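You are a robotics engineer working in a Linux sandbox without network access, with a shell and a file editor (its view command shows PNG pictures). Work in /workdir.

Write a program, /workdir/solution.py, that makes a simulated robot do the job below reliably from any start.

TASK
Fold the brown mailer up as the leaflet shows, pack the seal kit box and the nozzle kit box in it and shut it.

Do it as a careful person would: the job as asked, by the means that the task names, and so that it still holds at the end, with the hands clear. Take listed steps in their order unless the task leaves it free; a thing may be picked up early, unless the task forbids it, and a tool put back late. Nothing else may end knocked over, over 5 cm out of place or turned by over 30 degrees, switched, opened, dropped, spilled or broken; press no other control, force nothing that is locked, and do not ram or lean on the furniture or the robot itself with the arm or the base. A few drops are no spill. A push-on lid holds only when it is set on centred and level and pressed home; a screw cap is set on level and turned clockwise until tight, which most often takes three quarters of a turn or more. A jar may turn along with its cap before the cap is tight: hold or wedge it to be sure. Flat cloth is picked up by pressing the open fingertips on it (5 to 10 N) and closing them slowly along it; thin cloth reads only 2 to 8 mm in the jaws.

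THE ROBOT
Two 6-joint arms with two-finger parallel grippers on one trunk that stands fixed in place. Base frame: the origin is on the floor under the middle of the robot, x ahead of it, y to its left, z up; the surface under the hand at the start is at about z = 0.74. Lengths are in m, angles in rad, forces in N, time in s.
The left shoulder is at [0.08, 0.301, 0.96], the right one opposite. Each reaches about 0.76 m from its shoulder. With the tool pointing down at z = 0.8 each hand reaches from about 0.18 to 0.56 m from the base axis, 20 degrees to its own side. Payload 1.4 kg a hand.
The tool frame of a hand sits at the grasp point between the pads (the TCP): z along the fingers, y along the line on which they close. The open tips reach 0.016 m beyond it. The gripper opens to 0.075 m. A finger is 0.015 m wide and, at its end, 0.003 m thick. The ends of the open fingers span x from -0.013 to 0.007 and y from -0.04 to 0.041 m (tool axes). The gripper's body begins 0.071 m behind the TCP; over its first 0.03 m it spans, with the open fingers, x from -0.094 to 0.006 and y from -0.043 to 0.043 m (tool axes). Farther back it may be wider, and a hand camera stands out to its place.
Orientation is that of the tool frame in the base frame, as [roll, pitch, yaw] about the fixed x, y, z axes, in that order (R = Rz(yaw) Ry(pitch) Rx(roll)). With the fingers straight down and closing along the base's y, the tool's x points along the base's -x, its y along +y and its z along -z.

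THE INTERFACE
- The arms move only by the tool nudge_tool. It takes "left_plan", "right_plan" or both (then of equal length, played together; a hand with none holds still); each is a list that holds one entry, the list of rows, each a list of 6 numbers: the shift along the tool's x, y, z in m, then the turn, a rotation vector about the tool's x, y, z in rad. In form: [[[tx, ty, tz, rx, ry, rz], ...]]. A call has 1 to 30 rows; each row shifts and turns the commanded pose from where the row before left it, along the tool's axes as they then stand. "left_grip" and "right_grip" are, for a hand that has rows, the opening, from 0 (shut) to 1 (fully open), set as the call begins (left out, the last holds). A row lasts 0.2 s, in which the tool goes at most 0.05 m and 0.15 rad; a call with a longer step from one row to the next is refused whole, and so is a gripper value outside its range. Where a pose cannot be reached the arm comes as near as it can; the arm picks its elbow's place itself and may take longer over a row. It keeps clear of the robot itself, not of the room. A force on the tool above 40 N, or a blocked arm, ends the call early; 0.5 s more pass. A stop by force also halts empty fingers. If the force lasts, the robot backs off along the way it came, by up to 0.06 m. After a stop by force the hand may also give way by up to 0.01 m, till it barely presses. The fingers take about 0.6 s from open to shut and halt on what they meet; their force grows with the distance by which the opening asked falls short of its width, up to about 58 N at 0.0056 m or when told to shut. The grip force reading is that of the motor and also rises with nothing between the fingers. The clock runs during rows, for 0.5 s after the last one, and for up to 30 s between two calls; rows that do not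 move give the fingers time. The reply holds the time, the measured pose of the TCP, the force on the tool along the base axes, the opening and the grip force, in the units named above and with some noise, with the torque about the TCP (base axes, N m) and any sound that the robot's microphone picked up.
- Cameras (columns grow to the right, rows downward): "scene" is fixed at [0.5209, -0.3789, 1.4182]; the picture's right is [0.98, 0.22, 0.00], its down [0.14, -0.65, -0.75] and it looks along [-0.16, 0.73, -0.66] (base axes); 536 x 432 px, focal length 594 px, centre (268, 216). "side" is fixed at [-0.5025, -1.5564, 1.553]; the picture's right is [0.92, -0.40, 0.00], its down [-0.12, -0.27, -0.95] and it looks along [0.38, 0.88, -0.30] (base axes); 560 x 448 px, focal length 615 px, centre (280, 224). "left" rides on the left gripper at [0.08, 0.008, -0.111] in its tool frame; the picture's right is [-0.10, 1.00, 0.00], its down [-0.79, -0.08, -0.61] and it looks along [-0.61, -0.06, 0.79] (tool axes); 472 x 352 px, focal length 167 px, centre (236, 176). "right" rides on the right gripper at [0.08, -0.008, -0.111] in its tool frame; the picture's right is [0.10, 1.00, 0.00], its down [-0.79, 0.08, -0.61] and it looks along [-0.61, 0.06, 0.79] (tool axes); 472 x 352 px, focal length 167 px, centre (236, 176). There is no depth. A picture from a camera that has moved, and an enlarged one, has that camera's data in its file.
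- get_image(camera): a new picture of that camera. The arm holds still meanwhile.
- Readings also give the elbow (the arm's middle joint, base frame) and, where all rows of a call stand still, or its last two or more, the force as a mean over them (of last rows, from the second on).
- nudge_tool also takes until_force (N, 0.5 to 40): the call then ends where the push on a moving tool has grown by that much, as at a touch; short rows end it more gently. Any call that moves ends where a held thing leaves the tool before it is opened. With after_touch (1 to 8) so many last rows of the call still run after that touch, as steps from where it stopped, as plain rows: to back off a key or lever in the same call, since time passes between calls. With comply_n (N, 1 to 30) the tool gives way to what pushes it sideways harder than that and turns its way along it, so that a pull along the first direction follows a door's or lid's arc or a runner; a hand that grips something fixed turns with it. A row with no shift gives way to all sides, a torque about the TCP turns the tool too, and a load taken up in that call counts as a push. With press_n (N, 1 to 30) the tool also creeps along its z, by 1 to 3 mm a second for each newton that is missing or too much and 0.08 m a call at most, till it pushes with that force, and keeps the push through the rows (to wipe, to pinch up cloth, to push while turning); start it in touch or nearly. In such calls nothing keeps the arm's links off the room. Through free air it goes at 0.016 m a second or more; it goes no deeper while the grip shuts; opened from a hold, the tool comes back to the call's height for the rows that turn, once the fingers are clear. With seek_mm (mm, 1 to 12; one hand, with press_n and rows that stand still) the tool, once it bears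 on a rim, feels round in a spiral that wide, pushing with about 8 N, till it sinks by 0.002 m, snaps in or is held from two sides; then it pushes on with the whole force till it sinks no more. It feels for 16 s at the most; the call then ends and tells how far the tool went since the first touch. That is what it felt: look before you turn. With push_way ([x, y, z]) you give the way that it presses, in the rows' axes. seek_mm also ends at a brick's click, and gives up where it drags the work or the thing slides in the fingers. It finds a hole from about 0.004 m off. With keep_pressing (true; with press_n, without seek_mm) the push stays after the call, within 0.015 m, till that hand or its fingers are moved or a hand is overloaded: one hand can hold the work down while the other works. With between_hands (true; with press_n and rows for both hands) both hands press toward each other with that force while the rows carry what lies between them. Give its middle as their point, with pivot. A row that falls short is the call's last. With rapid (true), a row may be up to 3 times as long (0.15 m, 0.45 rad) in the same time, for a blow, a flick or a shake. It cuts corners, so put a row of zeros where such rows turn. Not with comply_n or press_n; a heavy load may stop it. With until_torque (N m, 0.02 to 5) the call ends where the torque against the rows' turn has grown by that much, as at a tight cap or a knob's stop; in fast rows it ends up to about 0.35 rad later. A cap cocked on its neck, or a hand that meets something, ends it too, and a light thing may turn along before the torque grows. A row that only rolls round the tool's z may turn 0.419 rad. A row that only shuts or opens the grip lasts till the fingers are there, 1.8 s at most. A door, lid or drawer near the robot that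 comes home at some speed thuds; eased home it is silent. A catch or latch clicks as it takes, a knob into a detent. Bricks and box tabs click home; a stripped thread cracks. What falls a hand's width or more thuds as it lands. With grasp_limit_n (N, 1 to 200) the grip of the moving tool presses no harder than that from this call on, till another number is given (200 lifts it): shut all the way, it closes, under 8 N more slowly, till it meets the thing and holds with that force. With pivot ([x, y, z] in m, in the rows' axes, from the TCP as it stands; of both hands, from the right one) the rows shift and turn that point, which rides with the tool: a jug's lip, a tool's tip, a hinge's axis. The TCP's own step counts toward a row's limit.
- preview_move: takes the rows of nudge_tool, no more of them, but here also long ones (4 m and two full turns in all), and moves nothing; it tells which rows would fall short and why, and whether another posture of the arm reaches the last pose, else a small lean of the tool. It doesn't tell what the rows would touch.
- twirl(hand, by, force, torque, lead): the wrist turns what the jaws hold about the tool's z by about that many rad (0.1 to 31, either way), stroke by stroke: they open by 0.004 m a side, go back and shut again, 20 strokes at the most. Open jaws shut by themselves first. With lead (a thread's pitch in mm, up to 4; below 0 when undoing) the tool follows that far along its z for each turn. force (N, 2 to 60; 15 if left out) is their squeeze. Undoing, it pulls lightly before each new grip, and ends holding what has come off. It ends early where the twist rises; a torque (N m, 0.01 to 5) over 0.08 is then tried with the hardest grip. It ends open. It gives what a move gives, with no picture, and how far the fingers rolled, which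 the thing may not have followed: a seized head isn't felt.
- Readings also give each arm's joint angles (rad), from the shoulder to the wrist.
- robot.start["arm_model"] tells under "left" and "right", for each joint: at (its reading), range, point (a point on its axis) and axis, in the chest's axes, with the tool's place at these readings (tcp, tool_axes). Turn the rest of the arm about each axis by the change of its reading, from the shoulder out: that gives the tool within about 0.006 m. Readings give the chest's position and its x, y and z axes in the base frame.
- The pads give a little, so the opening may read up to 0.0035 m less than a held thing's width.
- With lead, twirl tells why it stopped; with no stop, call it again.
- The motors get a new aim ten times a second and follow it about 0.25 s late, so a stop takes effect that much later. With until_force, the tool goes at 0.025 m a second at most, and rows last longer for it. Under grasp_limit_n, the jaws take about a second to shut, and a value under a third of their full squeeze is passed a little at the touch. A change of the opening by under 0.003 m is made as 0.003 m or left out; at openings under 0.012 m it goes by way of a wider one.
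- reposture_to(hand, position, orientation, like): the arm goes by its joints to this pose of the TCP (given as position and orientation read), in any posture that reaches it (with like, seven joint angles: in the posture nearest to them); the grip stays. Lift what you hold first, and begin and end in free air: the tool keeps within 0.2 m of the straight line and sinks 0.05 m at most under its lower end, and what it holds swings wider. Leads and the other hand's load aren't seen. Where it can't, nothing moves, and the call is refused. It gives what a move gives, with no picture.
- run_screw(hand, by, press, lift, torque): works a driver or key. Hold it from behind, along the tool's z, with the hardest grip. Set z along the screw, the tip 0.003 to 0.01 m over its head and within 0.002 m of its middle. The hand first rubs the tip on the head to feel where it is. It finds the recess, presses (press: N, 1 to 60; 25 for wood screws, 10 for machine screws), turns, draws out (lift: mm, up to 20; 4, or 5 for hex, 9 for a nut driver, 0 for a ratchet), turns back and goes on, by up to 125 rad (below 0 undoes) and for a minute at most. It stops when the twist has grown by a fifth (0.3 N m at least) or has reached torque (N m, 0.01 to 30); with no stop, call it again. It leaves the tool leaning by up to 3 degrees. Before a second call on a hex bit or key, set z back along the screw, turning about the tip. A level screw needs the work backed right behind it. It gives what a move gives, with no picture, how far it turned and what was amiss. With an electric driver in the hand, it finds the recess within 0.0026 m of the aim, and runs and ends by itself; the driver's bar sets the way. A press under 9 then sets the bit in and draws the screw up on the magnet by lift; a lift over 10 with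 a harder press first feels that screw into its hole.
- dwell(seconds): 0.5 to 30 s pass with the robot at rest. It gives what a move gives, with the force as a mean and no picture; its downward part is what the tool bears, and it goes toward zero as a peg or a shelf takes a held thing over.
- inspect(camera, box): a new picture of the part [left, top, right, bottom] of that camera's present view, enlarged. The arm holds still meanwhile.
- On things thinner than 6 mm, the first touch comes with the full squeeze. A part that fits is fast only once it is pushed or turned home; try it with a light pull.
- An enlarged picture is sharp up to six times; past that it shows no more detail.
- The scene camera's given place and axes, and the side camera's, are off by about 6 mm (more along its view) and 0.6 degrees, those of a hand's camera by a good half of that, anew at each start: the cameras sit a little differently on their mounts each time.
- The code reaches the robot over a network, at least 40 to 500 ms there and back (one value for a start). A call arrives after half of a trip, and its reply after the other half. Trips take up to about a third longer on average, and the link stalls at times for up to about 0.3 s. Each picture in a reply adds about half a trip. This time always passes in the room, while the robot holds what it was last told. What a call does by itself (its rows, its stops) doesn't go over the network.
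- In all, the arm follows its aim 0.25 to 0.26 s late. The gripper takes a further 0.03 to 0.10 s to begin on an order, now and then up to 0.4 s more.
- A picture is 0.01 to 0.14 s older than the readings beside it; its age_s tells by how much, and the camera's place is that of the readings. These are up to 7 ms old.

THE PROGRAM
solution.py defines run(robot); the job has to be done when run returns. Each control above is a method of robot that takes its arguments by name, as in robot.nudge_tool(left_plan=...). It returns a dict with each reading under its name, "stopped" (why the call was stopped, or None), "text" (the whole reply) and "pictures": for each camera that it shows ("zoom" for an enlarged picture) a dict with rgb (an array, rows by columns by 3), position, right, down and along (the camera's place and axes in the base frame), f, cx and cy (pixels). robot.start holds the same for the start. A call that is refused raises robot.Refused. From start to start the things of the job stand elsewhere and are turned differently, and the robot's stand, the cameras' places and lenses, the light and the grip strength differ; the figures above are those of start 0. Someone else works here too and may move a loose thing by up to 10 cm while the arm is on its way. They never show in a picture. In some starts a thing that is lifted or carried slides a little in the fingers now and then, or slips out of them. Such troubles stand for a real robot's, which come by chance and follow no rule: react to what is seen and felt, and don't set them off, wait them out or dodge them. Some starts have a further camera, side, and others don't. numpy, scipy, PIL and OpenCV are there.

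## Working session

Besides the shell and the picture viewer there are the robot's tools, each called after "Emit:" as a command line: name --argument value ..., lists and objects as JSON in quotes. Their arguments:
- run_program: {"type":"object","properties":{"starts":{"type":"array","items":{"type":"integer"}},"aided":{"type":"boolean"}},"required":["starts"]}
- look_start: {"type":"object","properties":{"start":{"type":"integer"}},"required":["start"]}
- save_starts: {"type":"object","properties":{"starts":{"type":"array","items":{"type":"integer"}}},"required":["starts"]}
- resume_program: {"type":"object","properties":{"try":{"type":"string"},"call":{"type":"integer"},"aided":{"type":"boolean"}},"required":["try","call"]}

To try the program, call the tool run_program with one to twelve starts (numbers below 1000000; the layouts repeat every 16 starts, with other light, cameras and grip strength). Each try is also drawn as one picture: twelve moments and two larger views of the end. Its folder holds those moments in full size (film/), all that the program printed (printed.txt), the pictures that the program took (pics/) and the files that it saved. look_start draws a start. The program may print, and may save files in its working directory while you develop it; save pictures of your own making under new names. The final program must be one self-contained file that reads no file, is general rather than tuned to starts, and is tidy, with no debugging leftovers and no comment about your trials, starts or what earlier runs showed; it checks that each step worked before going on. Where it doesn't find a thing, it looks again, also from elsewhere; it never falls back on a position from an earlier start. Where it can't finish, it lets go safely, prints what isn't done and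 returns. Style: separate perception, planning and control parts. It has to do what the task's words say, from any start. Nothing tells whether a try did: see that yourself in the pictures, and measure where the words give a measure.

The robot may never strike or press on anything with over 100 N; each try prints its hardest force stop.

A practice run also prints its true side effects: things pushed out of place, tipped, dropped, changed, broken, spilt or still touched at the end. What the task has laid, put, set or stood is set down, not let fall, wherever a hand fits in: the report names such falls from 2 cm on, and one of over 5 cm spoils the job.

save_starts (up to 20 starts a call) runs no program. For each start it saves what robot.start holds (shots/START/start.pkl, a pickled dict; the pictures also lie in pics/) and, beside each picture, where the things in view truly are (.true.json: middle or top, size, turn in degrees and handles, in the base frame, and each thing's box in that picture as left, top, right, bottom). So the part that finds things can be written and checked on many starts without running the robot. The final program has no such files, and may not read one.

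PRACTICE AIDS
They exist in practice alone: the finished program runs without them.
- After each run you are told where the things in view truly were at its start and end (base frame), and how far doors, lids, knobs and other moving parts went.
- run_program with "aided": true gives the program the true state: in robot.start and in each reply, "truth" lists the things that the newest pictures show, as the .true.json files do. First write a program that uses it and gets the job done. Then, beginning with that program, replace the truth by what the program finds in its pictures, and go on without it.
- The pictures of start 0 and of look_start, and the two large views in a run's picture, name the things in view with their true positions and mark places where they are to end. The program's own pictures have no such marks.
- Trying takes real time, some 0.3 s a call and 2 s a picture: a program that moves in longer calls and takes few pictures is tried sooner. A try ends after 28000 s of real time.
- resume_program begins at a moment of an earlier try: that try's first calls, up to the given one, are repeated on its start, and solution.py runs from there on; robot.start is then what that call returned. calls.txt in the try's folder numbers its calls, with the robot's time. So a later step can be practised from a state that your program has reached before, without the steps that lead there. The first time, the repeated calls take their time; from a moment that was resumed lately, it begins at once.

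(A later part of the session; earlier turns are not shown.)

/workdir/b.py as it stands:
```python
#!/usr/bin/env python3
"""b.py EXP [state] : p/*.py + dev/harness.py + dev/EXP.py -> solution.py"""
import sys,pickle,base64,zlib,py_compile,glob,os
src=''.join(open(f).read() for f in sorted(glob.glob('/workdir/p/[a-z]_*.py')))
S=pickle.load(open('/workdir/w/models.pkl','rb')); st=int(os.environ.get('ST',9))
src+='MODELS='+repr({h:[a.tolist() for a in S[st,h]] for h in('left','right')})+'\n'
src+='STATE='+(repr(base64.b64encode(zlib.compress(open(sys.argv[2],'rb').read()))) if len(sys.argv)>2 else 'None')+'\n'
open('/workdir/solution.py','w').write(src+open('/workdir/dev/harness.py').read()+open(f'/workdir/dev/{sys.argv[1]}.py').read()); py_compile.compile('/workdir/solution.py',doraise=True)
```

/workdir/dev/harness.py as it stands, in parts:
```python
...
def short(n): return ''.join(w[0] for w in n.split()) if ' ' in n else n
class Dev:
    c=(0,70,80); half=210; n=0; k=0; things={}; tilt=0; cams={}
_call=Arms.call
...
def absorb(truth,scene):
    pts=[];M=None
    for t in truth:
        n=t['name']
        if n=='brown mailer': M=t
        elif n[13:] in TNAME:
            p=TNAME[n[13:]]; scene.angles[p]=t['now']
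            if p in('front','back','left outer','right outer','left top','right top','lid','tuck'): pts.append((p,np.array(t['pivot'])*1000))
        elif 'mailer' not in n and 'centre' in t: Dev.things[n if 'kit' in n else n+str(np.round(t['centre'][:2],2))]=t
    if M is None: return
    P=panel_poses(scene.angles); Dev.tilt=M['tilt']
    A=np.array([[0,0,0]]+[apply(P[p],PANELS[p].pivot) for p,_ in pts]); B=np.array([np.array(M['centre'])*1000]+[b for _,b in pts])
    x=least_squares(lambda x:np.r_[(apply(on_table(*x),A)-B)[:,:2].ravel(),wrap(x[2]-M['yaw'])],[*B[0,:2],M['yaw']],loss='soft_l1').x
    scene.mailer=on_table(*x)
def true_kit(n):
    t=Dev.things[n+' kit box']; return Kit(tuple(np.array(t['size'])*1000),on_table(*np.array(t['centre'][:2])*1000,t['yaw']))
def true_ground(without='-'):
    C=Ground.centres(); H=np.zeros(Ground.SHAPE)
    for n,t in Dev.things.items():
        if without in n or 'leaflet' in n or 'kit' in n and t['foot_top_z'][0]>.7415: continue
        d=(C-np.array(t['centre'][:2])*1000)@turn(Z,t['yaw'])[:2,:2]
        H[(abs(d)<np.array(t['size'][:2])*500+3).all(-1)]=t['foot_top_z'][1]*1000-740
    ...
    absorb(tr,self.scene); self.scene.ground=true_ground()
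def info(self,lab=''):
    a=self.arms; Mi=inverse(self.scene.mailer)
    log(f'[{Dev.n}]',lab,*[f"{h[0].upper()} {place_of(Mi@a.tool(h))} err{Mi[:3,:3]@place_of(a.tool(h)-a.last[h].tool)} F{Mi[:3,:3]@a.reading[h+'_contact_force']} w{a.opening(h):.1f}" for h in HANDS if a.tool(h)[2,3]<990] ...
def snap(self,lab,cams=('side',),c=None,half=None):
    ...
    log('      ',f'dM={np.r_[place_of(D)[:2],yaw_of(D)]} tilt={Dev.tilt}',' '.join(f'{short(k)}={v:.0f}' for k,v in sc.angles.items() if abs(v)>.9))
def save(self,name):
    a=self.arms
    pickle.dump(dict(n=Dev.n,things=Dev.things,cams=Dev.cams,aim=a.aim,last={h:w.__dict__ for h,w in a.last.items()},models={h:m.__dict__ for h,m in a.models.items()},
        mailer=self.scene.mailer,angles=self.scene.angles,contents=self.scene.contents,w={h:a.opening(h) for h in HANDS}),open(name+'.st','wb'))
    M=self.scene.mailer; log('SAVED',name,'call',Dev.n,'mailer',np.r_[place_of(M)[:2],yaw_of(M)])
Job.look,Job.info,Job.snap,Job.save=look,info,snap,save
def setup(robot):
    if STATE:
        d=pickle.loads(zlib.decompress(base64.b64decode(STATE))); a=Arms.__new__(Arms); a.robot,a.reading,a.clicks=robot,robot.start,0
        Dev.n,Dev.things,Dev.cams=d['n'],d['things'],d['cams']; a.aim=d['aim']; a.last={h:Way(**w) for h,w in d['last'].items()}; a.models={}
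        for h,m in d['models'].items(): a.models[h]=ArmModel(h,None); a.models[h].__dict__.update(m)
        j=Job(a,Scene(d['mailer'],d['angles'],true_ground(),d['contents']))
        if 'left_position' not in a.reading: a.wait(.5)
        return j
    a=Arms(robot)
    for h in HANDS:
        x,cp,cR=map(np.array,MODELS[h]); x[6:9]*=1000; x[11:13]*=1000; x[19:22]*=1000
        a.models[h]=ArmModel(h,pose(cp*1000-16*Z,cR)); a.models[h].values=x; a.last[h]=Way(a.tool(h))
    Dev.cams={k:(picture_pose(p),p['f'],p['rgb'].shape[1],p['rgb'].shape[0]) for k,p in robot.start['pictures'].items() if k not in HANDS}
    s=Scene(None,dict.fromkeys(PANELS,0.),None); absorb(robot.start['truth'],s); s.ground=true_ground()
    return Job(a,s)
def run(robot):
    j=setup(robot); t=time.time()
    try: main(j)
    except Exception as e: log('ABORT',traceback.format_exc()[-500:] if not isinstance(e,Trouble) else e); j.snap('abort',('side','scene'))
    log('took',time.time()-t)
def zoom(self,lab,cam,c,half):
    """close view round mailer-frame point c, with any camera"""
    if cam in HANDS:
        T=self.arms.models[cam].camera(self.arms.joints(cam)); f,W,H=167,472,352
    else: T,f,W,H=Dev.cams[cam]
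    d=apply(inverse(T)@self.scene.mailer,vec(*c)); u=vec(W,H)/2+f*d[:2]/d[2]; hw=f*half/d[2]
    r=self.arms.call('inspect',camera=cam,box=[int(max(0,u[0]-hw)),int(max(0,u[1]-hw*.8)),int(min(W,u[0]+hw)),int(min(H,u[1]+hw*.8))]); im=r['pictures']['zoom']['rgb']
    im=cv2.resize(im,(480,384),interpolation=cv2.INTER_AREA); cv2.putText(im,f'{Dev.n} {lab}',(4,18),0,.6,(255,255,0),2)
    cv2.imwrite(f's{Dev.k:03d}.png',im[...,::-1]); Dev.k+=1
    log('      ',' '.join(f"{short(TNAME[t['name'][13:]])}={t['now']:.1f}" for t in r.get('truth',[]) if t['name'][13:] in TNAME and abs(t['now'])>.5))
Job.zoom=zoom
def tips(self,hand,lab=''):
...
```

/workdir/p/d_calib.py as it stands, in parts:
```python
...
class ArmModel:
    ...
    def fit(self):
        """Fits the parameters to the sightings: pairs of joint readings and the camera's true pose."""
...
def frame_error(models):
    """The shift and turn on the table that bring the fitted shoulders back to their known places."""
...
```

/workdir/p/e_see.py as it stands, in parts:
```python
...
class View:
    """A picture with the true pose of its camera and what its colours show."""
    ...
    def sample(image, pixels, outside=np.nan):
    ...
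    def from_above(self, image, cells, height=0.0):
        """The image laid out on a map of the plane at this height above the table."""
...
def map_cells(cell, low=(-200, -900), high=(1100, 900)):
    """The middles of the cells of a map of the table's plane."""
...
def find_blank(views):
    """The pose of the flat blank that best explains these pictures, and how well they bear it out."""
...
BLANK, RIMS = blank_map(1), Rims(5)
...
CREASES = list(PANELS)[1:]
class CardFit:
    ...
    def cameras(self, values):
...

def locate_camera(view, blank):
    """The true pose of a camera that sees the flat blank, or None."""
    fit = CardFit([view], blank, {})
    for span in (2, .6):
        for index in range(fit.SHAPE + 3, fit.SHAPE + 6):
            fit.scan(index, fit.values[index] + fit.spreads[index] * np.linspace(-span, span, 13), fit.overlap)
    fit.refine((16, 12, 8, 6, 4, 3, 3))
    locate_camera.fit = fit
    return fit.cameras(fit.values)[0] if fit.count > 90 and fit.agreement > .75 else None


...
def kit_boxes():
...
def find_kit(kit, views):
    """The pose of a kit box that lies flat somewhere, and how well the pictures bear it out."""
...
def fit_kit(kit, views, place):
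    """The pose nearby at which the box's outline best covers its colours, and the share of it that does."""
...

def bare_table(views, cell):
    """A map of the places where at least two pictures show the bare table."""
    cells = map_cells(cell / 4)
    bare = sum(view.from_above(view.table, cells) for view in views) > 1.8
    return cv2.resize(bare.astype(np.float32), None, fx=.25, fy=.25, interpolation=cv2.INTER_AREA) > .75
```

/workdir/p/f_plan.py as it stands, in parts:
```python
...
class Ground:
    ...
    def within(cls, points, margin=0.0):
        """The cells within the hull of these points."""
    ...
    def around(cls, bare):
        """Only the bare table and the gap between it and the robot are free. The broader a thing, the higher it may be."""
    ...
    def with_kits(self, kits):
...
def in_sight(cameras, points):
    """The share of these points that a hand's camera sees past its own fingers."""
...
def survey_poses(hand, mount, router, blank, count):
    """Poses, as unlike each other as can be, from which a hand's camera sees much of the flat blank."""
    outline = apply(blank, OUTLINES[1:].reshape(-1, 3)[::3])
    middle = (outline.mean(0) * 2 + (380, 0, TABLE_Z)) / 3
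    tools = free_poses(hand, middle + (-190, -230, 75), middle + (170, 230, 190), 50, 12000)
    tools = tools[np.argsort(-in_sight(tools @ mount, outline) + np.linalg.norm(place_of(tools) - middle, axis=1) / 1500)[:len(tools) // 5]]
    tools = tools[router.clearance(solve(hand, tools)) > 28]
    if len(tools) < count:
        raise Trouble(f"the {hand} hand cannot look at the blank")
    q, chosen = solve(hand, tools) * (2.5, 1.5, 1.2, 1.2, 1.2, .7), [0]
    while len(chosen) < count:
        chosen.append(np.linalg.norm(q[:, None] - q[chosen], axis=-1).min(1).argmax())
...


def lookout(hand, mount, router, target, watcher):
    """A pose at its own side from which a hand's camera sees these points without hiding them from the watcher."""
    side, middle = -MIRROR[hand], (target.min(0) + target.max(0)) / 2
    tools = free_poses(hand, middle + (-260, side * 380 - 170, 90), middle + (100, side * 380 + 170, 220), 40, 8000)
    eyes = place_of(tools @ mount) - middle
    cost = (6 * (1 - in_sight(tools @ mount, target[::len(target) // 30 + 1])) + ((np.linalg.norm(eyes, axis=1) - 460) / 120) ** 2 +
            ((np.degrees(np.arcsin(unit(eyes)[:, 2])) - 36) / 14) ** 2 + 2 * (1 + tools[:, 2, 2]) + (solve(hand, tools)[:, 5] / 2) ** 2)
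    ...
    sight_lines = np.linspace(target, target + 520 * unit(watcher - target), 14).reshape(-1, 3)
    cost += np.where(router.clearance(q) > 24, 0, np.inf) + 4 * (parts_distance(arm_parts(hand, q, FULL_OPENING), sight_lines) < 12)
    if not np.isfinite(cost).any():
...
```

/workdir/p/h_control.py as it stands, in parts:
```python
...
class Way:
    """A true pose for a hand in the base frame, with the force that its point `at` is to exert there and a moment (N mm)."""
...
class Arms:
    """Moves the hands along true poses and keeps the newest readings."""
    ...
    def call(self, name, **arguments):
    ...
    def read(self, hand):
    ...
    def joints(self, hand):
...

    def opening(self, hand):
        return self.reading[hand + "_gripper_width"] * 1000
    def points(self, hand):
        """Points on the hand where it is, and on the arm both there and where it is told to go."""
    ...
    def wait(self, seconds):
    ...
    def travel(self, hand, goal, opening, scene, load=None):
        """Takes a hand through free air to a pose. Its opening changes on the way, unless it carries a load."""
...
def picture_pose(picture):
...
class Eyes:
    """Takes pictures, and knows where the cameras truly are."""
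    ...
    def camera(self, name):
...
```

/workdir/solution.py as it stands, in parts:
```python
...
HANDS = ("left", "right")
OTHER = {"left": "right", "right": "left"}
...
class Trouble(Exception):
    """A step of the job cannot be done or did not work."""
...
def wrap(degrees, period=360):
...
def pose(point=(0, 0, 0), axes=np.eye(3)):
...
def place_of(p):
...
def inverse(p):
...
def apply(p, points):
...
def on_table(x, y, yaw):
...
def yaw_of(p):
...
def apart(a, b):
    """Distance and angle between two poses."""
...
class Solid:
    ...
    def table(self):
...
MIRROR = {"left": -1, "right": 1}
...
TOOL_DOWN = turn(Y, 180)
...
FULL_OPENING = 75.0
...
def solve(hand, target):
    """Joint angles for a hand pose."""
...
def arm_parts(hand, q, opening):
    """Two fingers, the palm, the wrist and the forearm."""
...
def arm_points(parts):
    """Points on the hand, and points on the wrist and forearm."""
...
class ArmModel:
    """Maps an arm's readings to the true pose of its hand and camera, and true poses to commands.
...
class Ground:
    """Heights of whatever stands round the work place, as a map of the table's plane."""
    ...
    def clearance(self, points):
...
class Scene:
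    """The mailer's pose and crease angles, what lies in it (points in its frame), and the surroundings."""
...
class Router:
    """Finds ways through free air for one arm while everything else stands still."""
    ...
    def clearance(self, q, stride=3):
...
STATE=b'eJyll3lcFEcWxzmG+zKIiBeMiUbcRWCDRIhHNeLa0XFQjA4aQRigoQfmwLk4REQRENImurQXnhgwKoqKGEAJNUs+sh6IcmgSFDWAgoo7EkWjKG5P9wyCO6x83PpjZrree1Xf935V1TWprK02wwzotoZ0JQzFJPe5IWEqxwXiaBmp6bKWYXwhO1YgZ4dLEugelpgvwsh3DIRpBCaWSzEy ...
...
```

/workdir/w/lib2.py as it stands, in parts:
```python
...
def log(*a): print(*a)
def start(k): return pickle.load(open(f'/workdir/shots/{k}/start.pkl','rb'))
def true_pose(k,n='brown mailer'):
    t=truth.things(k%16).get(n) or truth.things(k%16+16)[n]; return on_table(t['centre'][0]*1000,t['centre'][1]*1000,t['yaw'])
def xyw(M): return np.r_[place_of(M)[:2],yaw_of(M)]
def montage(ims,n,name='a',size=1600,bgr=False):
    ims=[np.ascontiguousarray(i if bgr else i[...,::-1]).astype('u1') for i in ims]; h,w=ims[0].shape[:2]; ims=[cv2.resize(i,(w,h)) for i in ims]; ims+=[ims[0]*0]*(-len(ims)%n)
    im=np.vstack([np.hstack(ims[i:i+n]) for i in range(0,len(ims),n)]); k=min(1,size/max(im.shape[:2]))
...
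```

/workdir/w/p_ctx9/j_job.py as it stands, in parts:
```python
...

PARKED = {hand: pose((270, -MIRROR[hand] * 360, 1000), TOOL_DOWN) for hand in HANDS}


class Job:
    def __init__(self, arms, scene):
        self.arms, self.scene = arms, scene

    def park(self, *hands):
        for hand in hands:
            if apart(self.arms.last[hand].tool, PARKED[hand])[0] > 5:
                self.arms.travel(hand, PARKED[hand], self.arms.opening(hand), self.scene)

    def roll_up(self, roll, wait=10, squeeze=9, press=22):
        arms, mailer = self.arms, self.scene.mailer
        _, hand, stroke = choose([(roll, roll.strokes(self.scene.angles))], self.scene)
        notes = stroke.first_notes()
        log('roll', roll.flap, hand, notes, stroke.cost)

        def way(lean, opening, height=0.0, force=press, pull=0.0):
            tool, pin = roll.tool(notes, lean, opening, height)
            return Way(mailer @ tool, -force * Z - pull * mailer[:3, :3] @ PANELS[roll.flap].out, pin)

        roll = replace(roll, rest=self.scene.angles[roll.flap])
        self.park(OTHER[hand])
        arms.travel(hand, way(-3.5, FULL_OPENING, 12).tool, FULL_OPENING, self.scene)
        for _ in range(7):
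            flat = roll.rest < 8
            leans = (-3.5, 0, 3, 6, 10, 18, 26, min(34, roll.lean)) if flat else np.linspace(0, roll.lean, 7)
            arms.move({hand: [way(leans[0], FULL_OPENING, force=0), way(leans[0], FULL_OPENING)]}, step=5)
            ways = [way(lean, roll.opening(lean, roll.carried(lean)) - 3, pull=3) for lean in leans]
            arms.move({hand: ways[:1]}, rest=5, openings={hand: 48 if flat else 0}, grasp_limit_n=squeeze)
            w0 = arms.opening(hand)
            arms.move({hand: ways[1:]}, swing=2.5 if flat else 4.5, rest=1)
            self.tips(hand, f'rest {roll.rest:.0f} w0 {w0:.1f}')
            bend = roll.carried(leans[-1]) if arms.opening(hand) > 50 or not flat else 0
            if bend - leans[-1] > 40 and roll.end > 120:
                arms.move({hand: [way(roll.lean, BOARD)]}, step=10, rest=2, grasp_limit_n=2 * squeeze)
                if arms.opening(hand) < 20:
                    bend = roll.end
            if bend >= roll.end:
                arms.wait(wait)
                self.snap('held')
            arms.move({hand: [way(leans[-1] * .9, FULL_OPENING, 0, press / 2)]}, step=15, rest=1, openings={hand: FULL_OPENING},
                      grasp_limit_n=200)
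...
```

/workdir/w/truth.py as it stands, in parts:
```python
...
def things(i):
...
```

```bash
cd /workdir && python3 - <<'E'
s=open('p/e_see.py').read()
s=s.replace('''def bare_table(views, cell):
    """A map of the places where at least two pictures show the bare table."""
    cells = map_cells(cell / 4)
    bare = sum(view.from_above(view.table, cells) for view in views) > 1.8
    return cv2.resize(bare.astype(np.float32), None, fx=.25, fy=.25, interpolation=cv2.INTER_AREA) > .75
''','''def bare_table(views, blank, cell):
    """A map of the places where the pictures show the bare table, or where the flat blank lies."""
    cells = map_cells(cell / 4)
    bare = sum(view.from_above(view.table, cells) for view in views) > (.8 if len(views) < 5 else 1.8)
    on_blank = (cells - place_of(blank)[:2]) @ blank[:2, :2] + len(BLANK) // 2
    bare |= View.sample(cv2.dilate(BLANK, np.ones((13, 13))), on_blank[..., ::-1], 0) > 0
    return cv2.resize(bare.astype(np.float32), None, fx=.25, fy=.25, interpolation=cv2.INTER_AREA) > .75
''')
s=s.replace('''def locate_camera(view, blank):
    """The true pose of a camera that sees the flat blank, or None."""''','''def locate_camera(view, blank):
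    """Corrects the pose of a view's camera by the flat blank. Tells whether the picture allowed that."""''')
s=s.replace('''    return fit.cameras(fit.values)[0] if fit.count > 90 and fit.agreement > .75 else None
''','''    if fit.count < 90 or fit.agreement < .75:
        return False
    view.camera = fit.cameras(fit.values)[0]
    return True
''')
open('p/e_see.py','w').write(s)
s=open('p/j_job.py').read()
a=s.index("PARKED = "); b=s.index("    def roll_up(")
s=s[:a]+'''class Job:
    def __init__(self, robot):
        self.arms = Arms(robot)
        self.eyes, self.kits, self.ground, self.scene = Eyes(self.arms), kit_boxes(), None, None
        self.lookouts = {}

    def router(self, hand):
        return Router(hand, FULL_OPENING, self.scene, self.arms.points(OTHER[hand]))

    def park(self, *hands):
        """Takes hands out of the way, to where their cameras see the mailer."""
        arms, mailer = self.arms, self.scene.mailer
        for hand in hands:
            place, tool = self.lookouts.get(hand, (None, None))
            if place is None or max(np.divide(apart(place, mailer), (30, 12))) > 1 or self.router(hand).clearance(solve(hand, tool[None]))[0] < 20:
                tool = lookout(hand, arms.models[hand].mount, self.router(hand), self.scene.points(), place_of(self.eyes.scene_camera))
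                self.lookouts[hand] = mailer, tool
            if max(apart(arms.last[hand].tool, tool)) > 3:
                arms.travel(hand, tool, arms.opening(hand), self.scene)

    def sight(self, hand):
        """Looks at the flat blank to learn where a hand truly is."""
        model = self.arms.models[hand]
        view = self.eyes.view(hand, self.scene.points(), (15, 4) if len(model.sightings) < 3 else (8, 1.5))
        found = locate_camera(view, self.scene.mailer)
        log('  sight', hand, found, locate_camera.fit.count, locate_camera.fit.agreement, np.round(apart(view.camera @ inverse(model.mount), self.arms.tool(hand)), 1))
        if found:
            model.sightings.append((self.arms.joints(hand), view.camera))
            self.residuals = model.fit()
            self.arms.settle(hand)
        return [view] if found else []

    def survey(self):
        """Finds the flat blank, calibrates the cameras and the arms on it, and maps the table."""
        arms, eyes = self.arms, self.eyes
        views = {name: eyes.view(name, None, (15, 4) if name in HANDS else (10, 1.5)) for name in ("scene",) + HANDS}
        blank, score = find_blank([views["scene"]])
        if score < .6:
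            blank, score = find_blank(views.values())
        located = [name for name, view in views.items() if locate_camera(view, blank)]
        if not located:
            raise Trouble("the flat mailer is not in sight")
        eyes.scene_camera = views["scene"].camera
        for hand in set(located) & set(HANDS):
            arms.models[hand].sightings = [(arms.joints(hand), views[hand].camera)]
            arms.models[hand].fit()
            arms.settle(hand)
        rough = Ground.around(bare_table(views.values(), blank, Ground.CELL))
        under_arms = np.any([Ground.within(np.vstack(arms.points(hand)), 40) for hand in HANDS], 0)
        self.scene = Scene(blank, dict.fromkeys(CREASES, 0.0), Ground(np.clip(rough.heights, 35, np.where(under_arms, 110, 300)), rough.table))
        views = []
        for hand in HANDS:
            self.park(OTHER[hand])
            for tool in survey_poses(hand, arms.models[hand].mount, self.router(hand), blank, 7):
                arms.travel(hand, tool, FULL_OPENING, self.scene)
                views += self.sight(hand)
            self.park(hand)
            views += self.sight(hand)
            log('residuals', self.residuals)
        close = eyes.view("scene", self.scene.points(), (10, 1.5))
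        log('scene', locate_camera(close, blank), locate_camera.fit.count, np.round(apart(close.camera, eyes.scene_camera), 2))
        eyes.scene_camera = close.camera
        views.append(eyes.view("scene"))
        change = frame_error(arms.models)
        eyes.scene_camera, blank = change @ eyes.scene_camera, change @ blank
        for view in views:
            view.camera = change @ view.camera
        for hand, model in arms.models.items():
            model.sightings = [(q, change @ camera) for q, camera in model.sightings]
            model.fit()
            arms.settle(hand)
        bare = bare_table(views, blank, Ground.CELL)
        for kit in self.kits:
            place, score = find_kit(kit, views)
            kit.place, share = fit_kit(kit, [eyes.view(name, apply(place, kit.corners * 1.3)) for name in ("scene",)], place)
            log(kit.name, score, share, xyw(place), xyw(kit.place))
            bare |= Ground.within(apply(kit.place, kit.corners), 12)
        self.ground = Ground.around(bare)
        self.scene = Scene(blank, self.scene.angles, self.ground.with_kits(self.kits))
        self.views = views

'''+s[b:]
open('p/j_job.py','w').write(s)
s=open('p/h_control.py').read()
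s=s.replace('''    def opening(self, hand):''','''    def settle(self, hand):
        """Works out anew where the hand was last sent, after its model has changed."""
        self.last[hand] = Way(self.models[hand].tool(solve(hand, self.aim[hand])))

    def opening(self, hand):''')
open('p/h_control.py','w').write(s)

s=open('dev/harness.py').read()
s=s.replace("class Dev:\n    c=(0,70,80)","def xyw(M): return np.r_[place_of(M)[:2],yaw_of(M)]\nclass Dev:\n    T=np.eye(4); c=(0,70,80)")
s=s.replace("    scene.mailer=on_table(*x)\n","    scene.mailer=Dev.T@on_table(*x)\n")
a=s.index("def true_kit("); b=s.index("def info(")
s=s[:a]+'''def true_kit(n):
    t=Dev.things[n]; return Dev.T@on_table(*np.array(t['centre'][:2])*1000,t['yaw'])
def look(self):
    tr=[]
    for c in Dev.cams: tr+=self.arms.call('get_image',camera=c)['truth']
    absorb(tr,self.scene)
'''+s[b:]
a=s.index("def save("); b=s.index("def zoom(")
s=s[:a]+'''def save(self,name):
    a=self.arms
    pickle.dump(dict(dev={k:getattr(Dev,k) for k in('n','things','cams','T')},aim=a.aim,last={h:w.__dict__ for h,w in a.last.items()},models={h:m.__dict__ for h,m in a.models.items()},
        mailer=self.scene.mailer,angles=self.scene.angles,contents=self.scene.contents,w={h:a.opening(h) for h in HANDS},ground=(self.ground.heights,self.ground.table),
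        kits=[k.place for k in self.kits],cam=self.eyes.scene_camera,lookouts=self.lookouts,extra=getattr(self,'memory',None),
        lenses={n:{**{k:p[k] for k in('f','cx','cy')},'rgb':np.zeros(p['rgb'].shape[:2],bool)} for n,p in self.eyes.lenses.items()}),open(name+'.st','wb'))
    log('SAVED',name,'call',Dev.n,'mailer',xyw(self.scene.mailer))
Job.look,Job.info,Job.snap,Job.save=look,info,snap,save
def setup(robot):
    if STATE:
        d=pickle.loads(zlib.decompress(base64.b64decode(STATE))); a=Arms.__new__(Arms); a.robot,a.reading,a.clicks=robot,robot.start,0
        for k,v in d['dev'].items(): setattr(Dev,k,v)
        a.aim=d['aim']; a.last={h:Way(**w) for h,w in d['last'].items()}; a.models={}
        for h,m in d['models'].items(): a.models[h]=ArmModel(h,None); a.models[h].__dict__.update(m)
        j=Job.__new__(Job); j.arms=a; j.eyes=Eyes.__new__(Eyes); j.eyes.arms,j.eyes.lenses,j.eyes.scene_camera=a,d['lenses'],d['cam']
        j.kits=kit_boxes(); j.ground=Ground(*d['ground']); j.lookouts=d['lookouts']; j.memory=d['extra']
        for k,p in zip(j.kits,d['kits']): k.place=p
        j.scene=Scene(d['mailer'],d['angles'],j.ground.with_kits(j.kits),d['contents'])
        if 'left_position' not in a.reading: a.wait(.5)
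        return j
    j=Job(robot); t=time.time()
    Dev.cams={k:(picture_pose(p),p['f'],p['rgb'].shape[1],p['rgb'].shape[0]) for k,p in robot.start['pictures'].items() if k not in HANDS}
    j.survey(); log('survey took',time.time()-t,'sim',j.arms.reading['time'])
    if 'truth' in robot.start:
        s=Scene(None,{},None); absorb(robot.start['truth'],s); Dev.T=j.scene.mailer@inverse(s.mailer); log('frame',xyw(j.scene.mailer)-xyw(s.mailer))
        for k in j.kits:
            if k.name in Dev.things: e=xyw(inverse(true_kit(k.name))@k.place); log(k.name,'error',e[:2],wrap(e[2],180))
    j.save('survey')
    return j
def run(robot):
    t=time.time(); j=None
    try: j=setup(robot); main(j)
    except Exception as e:
        log('ABORT',traceback.format_exc()[-700:] if not isinstance(e,Trouble) else e)
        if j: j.snap('abort',tuple(Dev.cams))
    log('took',time.time()-t)
'''+s[b:]
open('dev/harness.py','w').write(s)
s=open('b.py').read()
s=s.replace("""S=pickle.load(open('/workdir/w/models.pkl','rb')); st=int(os.environ.get('ST',9))
src+='MODELS='+repr({h:[a.tolist() for a in S[st,h]] for h in('left','right')})+'\\n'
""","")
open('b.py','w').write(s)
E
cat > dev/f1.py <<'E'
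def main(j):
    log({h:np.r_[m.values[6:9],m.values[9:11]*1000] for h,m in j.arms.models.items()})
    pickle.dump([(v.camera,v.f,v.centre) for v in j.views],open('views.pkl','wb'))
E
cp solution.py w/solution_064.py; ./b.py f1
cat > w/t12.py <<'E'
exec(open('/workdir/w/lib2.py').read())
ims=[]
for k in range(16):
    s=start(k+16); t=time.time()
    class R: start=s
    a=Arms(R); e=Eyes(a)
    V={c:View(s['pictures'][c],e.camera(c),(10,1.5) if c=='scene' else (15,4)) for c in('scene','left','right')}
    B,sc=find_blank([V['scene']]); ok=[locate_camera(v,B) for v in V.values()]
    rough=Ground.around(bare_table(V.values(),B,10))
    under=np.any([Ground.within(np.vstack(a.points(h)),40) for h in HANDS],0)
    G=Ground(np.clip(rough.heights,35,np.where(under,110,300)),rough.table); S=Scene(B,{},G)
    im=np.stack([G.heights*.8,G.table*100,G.heights*0],-1)[::-1,::-1]; im=cv2.resize(im,None,fx=3,fy=3,interpolation=cv2.INTER_NEAREST).astype('u1')
    px=lambda p:(int((900-p[1])*.3),int((1100-p[0])*.3)); out=''
    for h in HANDS:
        r=Router(h,75.,S,a.points(OTHER[h])); L=lookout(h,a.models[h].mount,r,S.points(),place_of(e.scene_camera)); cv2.circle(im,px(place_of(L)),5,(255,255,255),-1)
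        far=arm_points(arm_parts(OTHER[h],solve(OTHER[h],pose((200,MIRROR[h]*560,950),TOOL_DOWN)),75.))
        P=survey_poses(h,a.models[h].mount,Router(h,75.,S,far),B,7)
        for p in P: cv2.circle(im,px(place_of(p)),3,(0,255,255) if h=='left' else (255,255,0),-1)
        out+=f' {h[0]} look {place_of(L).round()} {in_sight(L@a.models[h].mount,S.points()):.2f} seen {in_sight(P@a.models[h].mount,S.points()).round(1)}'
    for kit in kit_boxes():
        p,sc=find_kit(kit,V.values()); out+=f' {sc:.2f} {np.linalg.norm(place_of(p-B@inverse(true_pose(k))@true_pose(k,kit.name))):.0f}'
    print(k,out,f'{time.time()-t:.1f}'); ims.append(im)
montage(ims,4)
E
python3 w/t12.py
```

```text
Traceback (most recent call last):
  File "/workdir/w/t12.py", line 15, in <module>
    r=Router(h,75.,S,a.points(OTHER[h])); L=lookout(h,a.models[h].mount,r,S.points(),place_of(e.scene_camera)); cv2.circle(im,px(place_of(L)),5,(255,255,255),-1)
                                            ~~~~~~~^^^^^^^^^^^^^^^^^^^^^^^^^^^^^^^^^^^^^^^^^^^^^^^^^^^^^^^^^^^
  File "p_all", line 1075, in lookout
Trouble: the left arm has no place to wait
```

View /workdir/w/a.png

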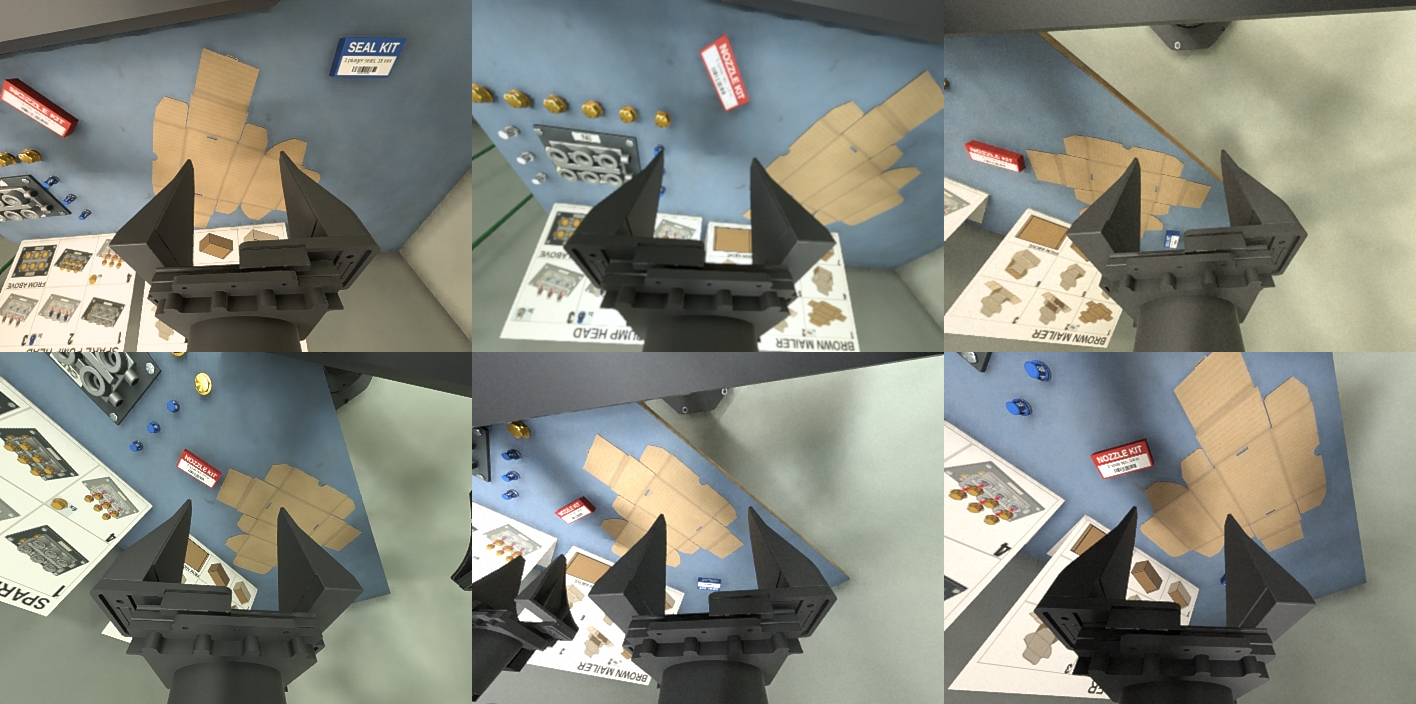

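```bash
cd /workdir && sed -i 's/router.clearance(solve(hand, tools)) > 28/router.clearance(solve(hand, tools)) > 23/; s/router.clearance(q) > 24/router.clearance(q) > 23/' p/f_plan.py && python3 w/t12.py
```

```text
0  l look [383. 585. 960.] 0.90 seen [0.8 0.5 0.7 0.6 0.8 0.9 1. ] r look [222. 153. 905.] 0.99 seen [0.9 0.9 0.8 1.  0.8 0.9 0.8] 0.66 8 0.81 3 1.1
1  l look [319. 126. 953.] 0.98 seen [0.7 1.  0.9 0.6 0.5 0.8 0.6] r look [ 329. -338.  957.] 1.00 seen [0.5 0.8 1.  0.8 0.6 0.6 0.7] 0.21 13 0.85 3 0.8
2  l look [327. 386. 921.] 0.86 seen [0.5 0.7 1.  0.8 0.7 0.7 0.6] r look [ 229. -105.  957.] 1.00 seen [0.6 1.  0.9 0.8 1.  0.7 0.6] 0.55 5 0.70 5 0.8
3  l look [310. 122. 932.] 0.94 seen [0.7 1.  0.9 0.9 1.  0.7 0.7] r look [ 301. -404.  929.] 0.84 seen [0.6 1.  0.7 0.3 0.8 0.7 0.5] 0.61 6 0.81 2 0.9
4  l look [257. 621. 919.] 0.85 seen [0.7 0.6 0.8 0.7 0.9 0.5 0.9] r look [340.  48. 918.] 0.97 seen [0.9 0.8 0.7 1.  0.7 0.8 0.8] 0.66 8 0.76 1 0.8
5  l look [482.  36. 951.] 1.00 seen [0.8 0.8 1.  1.  0.8 0.7 0.9] r look [ 297. -390.  919.] 0.99 seen [0.9 0.5 0.8 0.7 1.  0.7 0.7] 0.41 8 0.78 5 0.9
6  l look [533.  22. 951.] 0.97 seen [0.6 0.7 0.8 1.  0.8 0.8 1. ] r look [ 436. -418.  957.] 0.97 seen [0.9 0.8 0.7 0.6 1.  0.7 0.7] 0.56 4 0.78 5 0.9
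7  l look [260.  80. 930.] 0.99 seen [0.7 1.  0.9 0.9 0.7 0.7 0.6] r look [ 329. -390.  957.] 1.00 seen [0.5 0.7 0.7 1.  0.5 1.  0.7] 0.36 1 0.78 2 1.0
8  l look [398. 187. 958.] 0.95 seen [0.8 0.7 0.9 1.  0.8 0.8 0.8] r look [ 272. -300.  919.] 0.99 seen [0.6 0.5 1.  0.9 1.  0.5 0.6] 0.52 4 0.79 2 0.9
9  l look [333. 151. 953.] 0.97 seen [0.6 0.5 0.8 1.  0.9 0.5 0.8] r look [ 343. -313.  957.] 0.97 seen [0.6 0.6 0.7 1.  1.  0.6 0.6] 0.56 7 0.82 4 0.9
10  l look [305. 175. 953.] 0.95 seen [0.8 0.6 1.  1.  0.5 1.  0.7] r look [ 434. -303.  957.] 0.94 seen [0.5 0.6 1.  0.9 0.6 0.9 0.8] 0.58 6 0.75 2 0.9
11  l look [454. 162. 958.] 0.95 seen [0.8 0.8 1.  1.  0.8 0.8 0.8] r look [ 416. -338.  957.] 0.97 seen [0.6 0.9 0.7 1.  0.6 1.  0.7] 0.38 6 0.74 7 0.9
12  l look [264. 138. 953.] 0.98 seen [0.6 0.4 1.  0.9 0.7 0.8 0.7] r look [ 274. -325.  957.] 1.00 seen [1.  0.5 0.7 0.6 0.6 0.6 0.7] 0.53 1 0.79 8 0.9
13  l look [444. 192. 932.] 0.90 seen [1.  0.9 0.9 1.  0.8 0.8 0.8] r look [ 417. -319.  957.] 0.97 seen [0.7 0.7 0.8 1.  0.6 0.8 1. ] 0.45 5 0.75 4 0.9
14  l look [248. 137. 958.] 0.92 seen [0.9 0.8 0.9 1.  0.7 0.6 0.8] r look [ 293. -356.  952.] 0.93 seen [1.  0.6 0.7 0.8 0.5 0.7 0.9] 0.48 7 0.90 2 0.9
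15  l look [350. 145. 950.] 0.99 seen [0.8 0.8 1.  1.  0.8 0.9 0.8] r look [ 434. -333.  957.] 0.97 seen [0.6 0.7 0.7 1.  1.  0.4 0.6] 0.58 2 0.72 10 0.8
```

View /workdir/w/a.png

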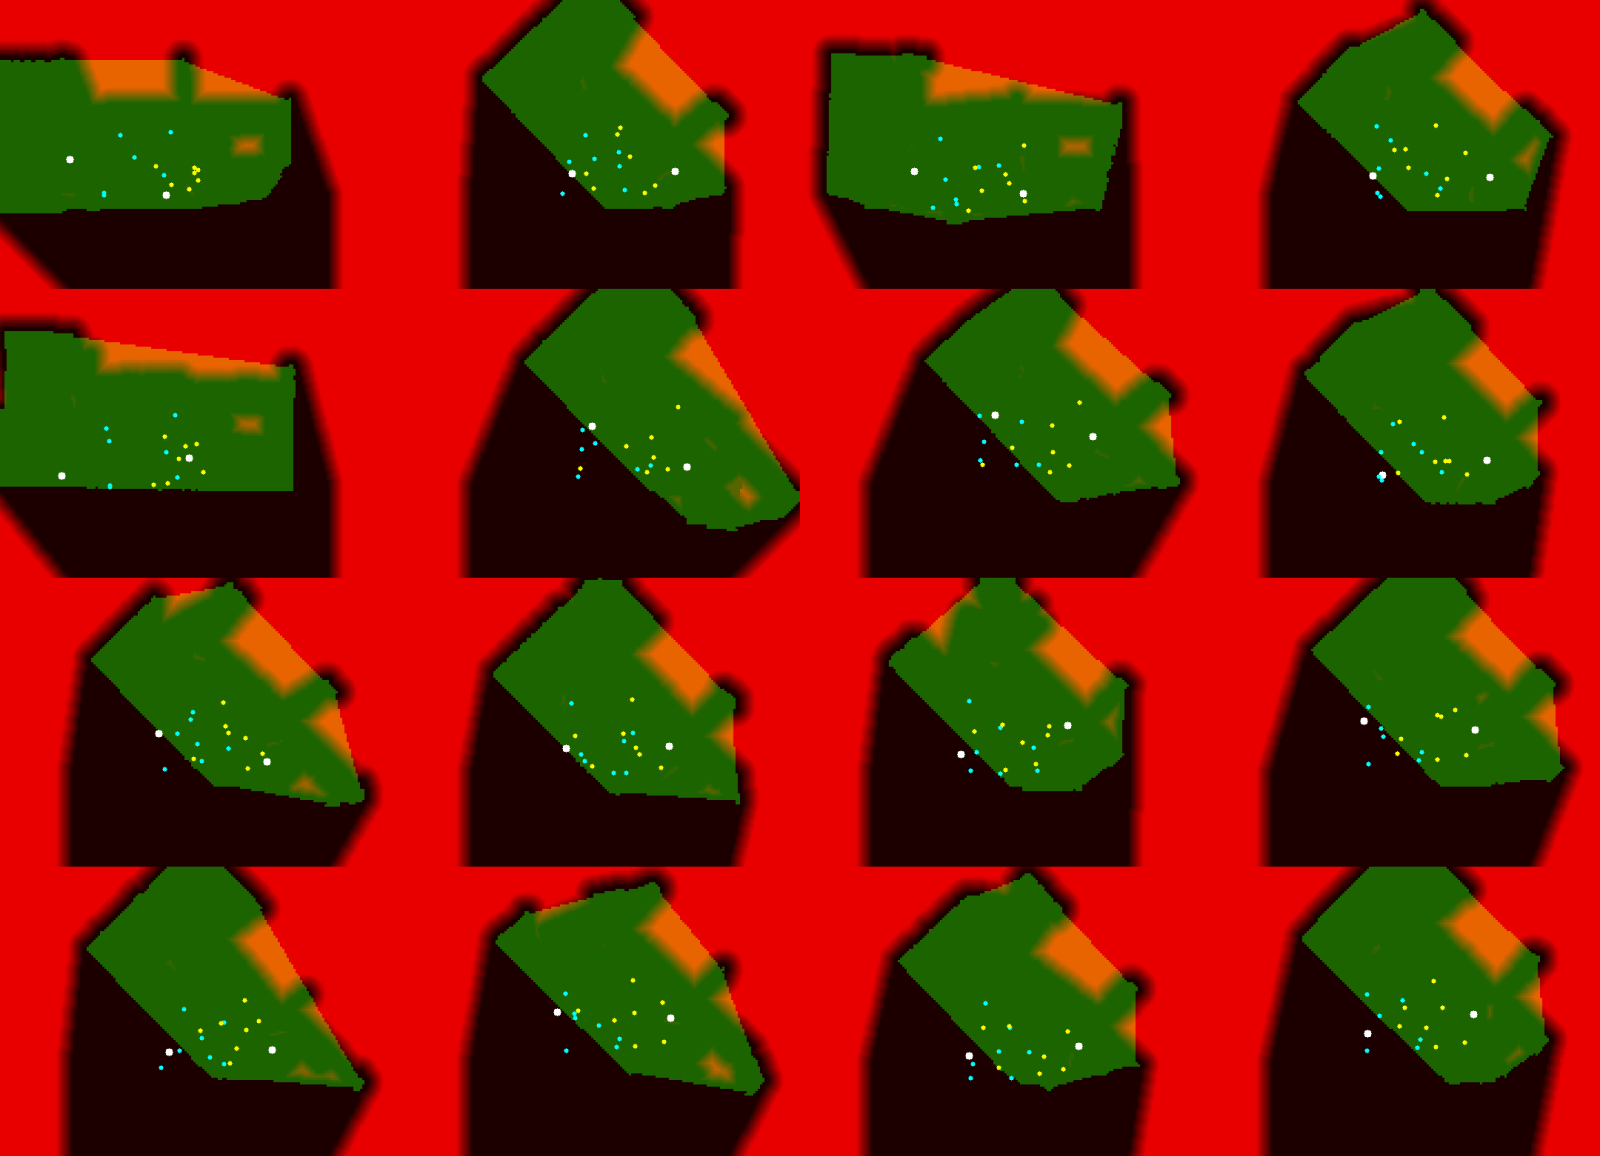

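```bash
cd /workdir && python3 - <<'E'
s=open('p/f_plan.py').read()
s=s.replace("middle + (-260, side * 380 - 170, 90), middle + (100, side * 380 + 170, 220), 40, 8000)","middle + (-280, side * 440 - 110, 90), middle + (60, side * 440 + 110, 220), 40, 12000)")
s=s.replace("- 460) / 120","- 480) / 120")
open('p/f_plan.py','w').write(s)
E
python3 w/t12.py | cut -c1-150; ./b.py f1
```

```text
0  l look [345. 706. 888.] 0.78 seen [0.8 0.5 0.7 0.6 0.8 0.9 1. ] r look [315.  30. 914.] 0.90 seen [0.9 0.9 0.8 1.  0.8 0.9 0.8] 0.66 8 0.81 3 1.0
1  l look [289. 218. 938.] 0.94 seen [0.7 1.  0.9 0.6 0.5 0.8 0.6] r look [ 295. -467.  927.] 0.94 seen [0.5 0.8 1.  0.8 0.6 0.6 0.7] 0.21 13 0.85 3 0
2  l look [256. 475. 939.] 0.94 seen [0.5 0.7 1.  0.8 0.7 0.7 0.6] r look [ 265. -280.  936.] 0.93 seen [0.6 1.  0.9 0.8 1.  0.7 0.6] 0.55 5 0.70 5 0.
3  l look [356. 203. 927.] 0.95 seen [0.7 1.  0.9 0.9 1.  0.7 0.7] r look [ 299. -502.  919.] 0.86 seen [0.6 1.  0.7 0.3 0.8 0.7 0.5] 0.61 6 0.81 2 0.
4  l look [197. 654. 930.] 0.89 seen [0.7 0.6 0.8 0.7 0.9 0.5 0.9] r look [392. -49. 952.] 0.98 seen [0.9 0.8 0.7 1.  0.7 0.8 0.8] 0.66 8 0.76 1 0.8
5  l look [404. 154. 935.] 0.98 seen [0.8 0.8 1.  1.  0.8 0.7 0.9] r look [ 328. -539.  891.] 0.75 seen [0.9 0.5 0.8 0.7 1.  0.7 0.7] 0.41 8 0.78 5 0.
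6  l look [455. 140. 935.] 0.98 seen [0.6 0.7 0.8 1.  0.8 0.8 1. ] r look [ 390. -561.  917.] 0.77 seen [0.9 0.8 0.7 0.6 1.  0.7 0.7] 0.56 4 0.78 5 0.
7  l look [396. 188. 927.] 0.94 seen [0.7 1.  0.9 0.9 0.7 0.7 0.6] r look [ 339. -517.  919.] 0.88 seen [0.5 0.7 0.7 1.  0.5 1.  0.7] 0.36 1 0.78 2 0.
8  l look [379. 244. 935.] 0.98 seen [0.8 0.7 0.9 1.  0.8 0.8 0.8] r look [ 371. -419.  954.] 0.91 seen [0.6 0.5 1.  0.9 1.  0.5 0.6] 0.52 4 0.79 2 0.
9  l look [362. 245. 935.] 0.97 seen [0.6 0.5 0.8 1.  0.9 0.5 0.8] r look [ 423. -458.  952.] 0.98 seen [0.6 0.6 0.7 1.  1.  0.6 0.6] 0.56 7 0.82 4 0.
10  l look [334. 270. 935.] 0.95 seen [0.8 0.6 1.  1.  0.5 1.  0.7] r look [ 395. -433.  952.] 0.95 seen [0.5 0.6 1.  0.9 0.6 0.9 0.8] 0.58 6 0.75 2 0
11  l look [366. 233. 880.] 0.89 seen [0.8 0.8 1.  1.  0.8 0.8 0.8] r look [ 427. -443.  954.] 0.90 seen [0.6 0.9 0.7 1.  0.6 1.  0.7] 0.38 6 0.74 7 0
12  l look [234. 230. 938.] 0.95 seen [0.6 0.4 1.  0.9 0.7 0.8 0.7] r look [ 284. -431.  954.] 0.95 seen [1.  0.5 0.7 0.6 0.6 0.6 0.7] 0.53 1 0.79 8 0
13  l look [436. 239. 935.] 0.99 seen [1.  0.9 0.9 1.  0.8 0.8 0.8] r look [ 448. -441.  896.] 1.00 seen [0.7 0.7 0.8 1.  0.6 0.8 1. ] 0.45 5 0.75 4 0
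14  l look [229. 195. 935.] 0.95 seen [0.9 0.8 0.9 1.  0.7 0.6 0.8] r look [ 221. -490.  919.] 0.85 seen [1.  0.6 0.7 0.8 0.5 0.7 0.9] 0.48 7 0.90 2 0
15  l look [384. 238. 880.] 0.90 seen [0.8 0.8 1.  1.  0.8 0.9 0.8] r look [ 444. -438.  954.] 0.89 seen [0.6 0.7 0.7 1.  1.  0.4 0.6] 0.58 2 0.72 10 
```

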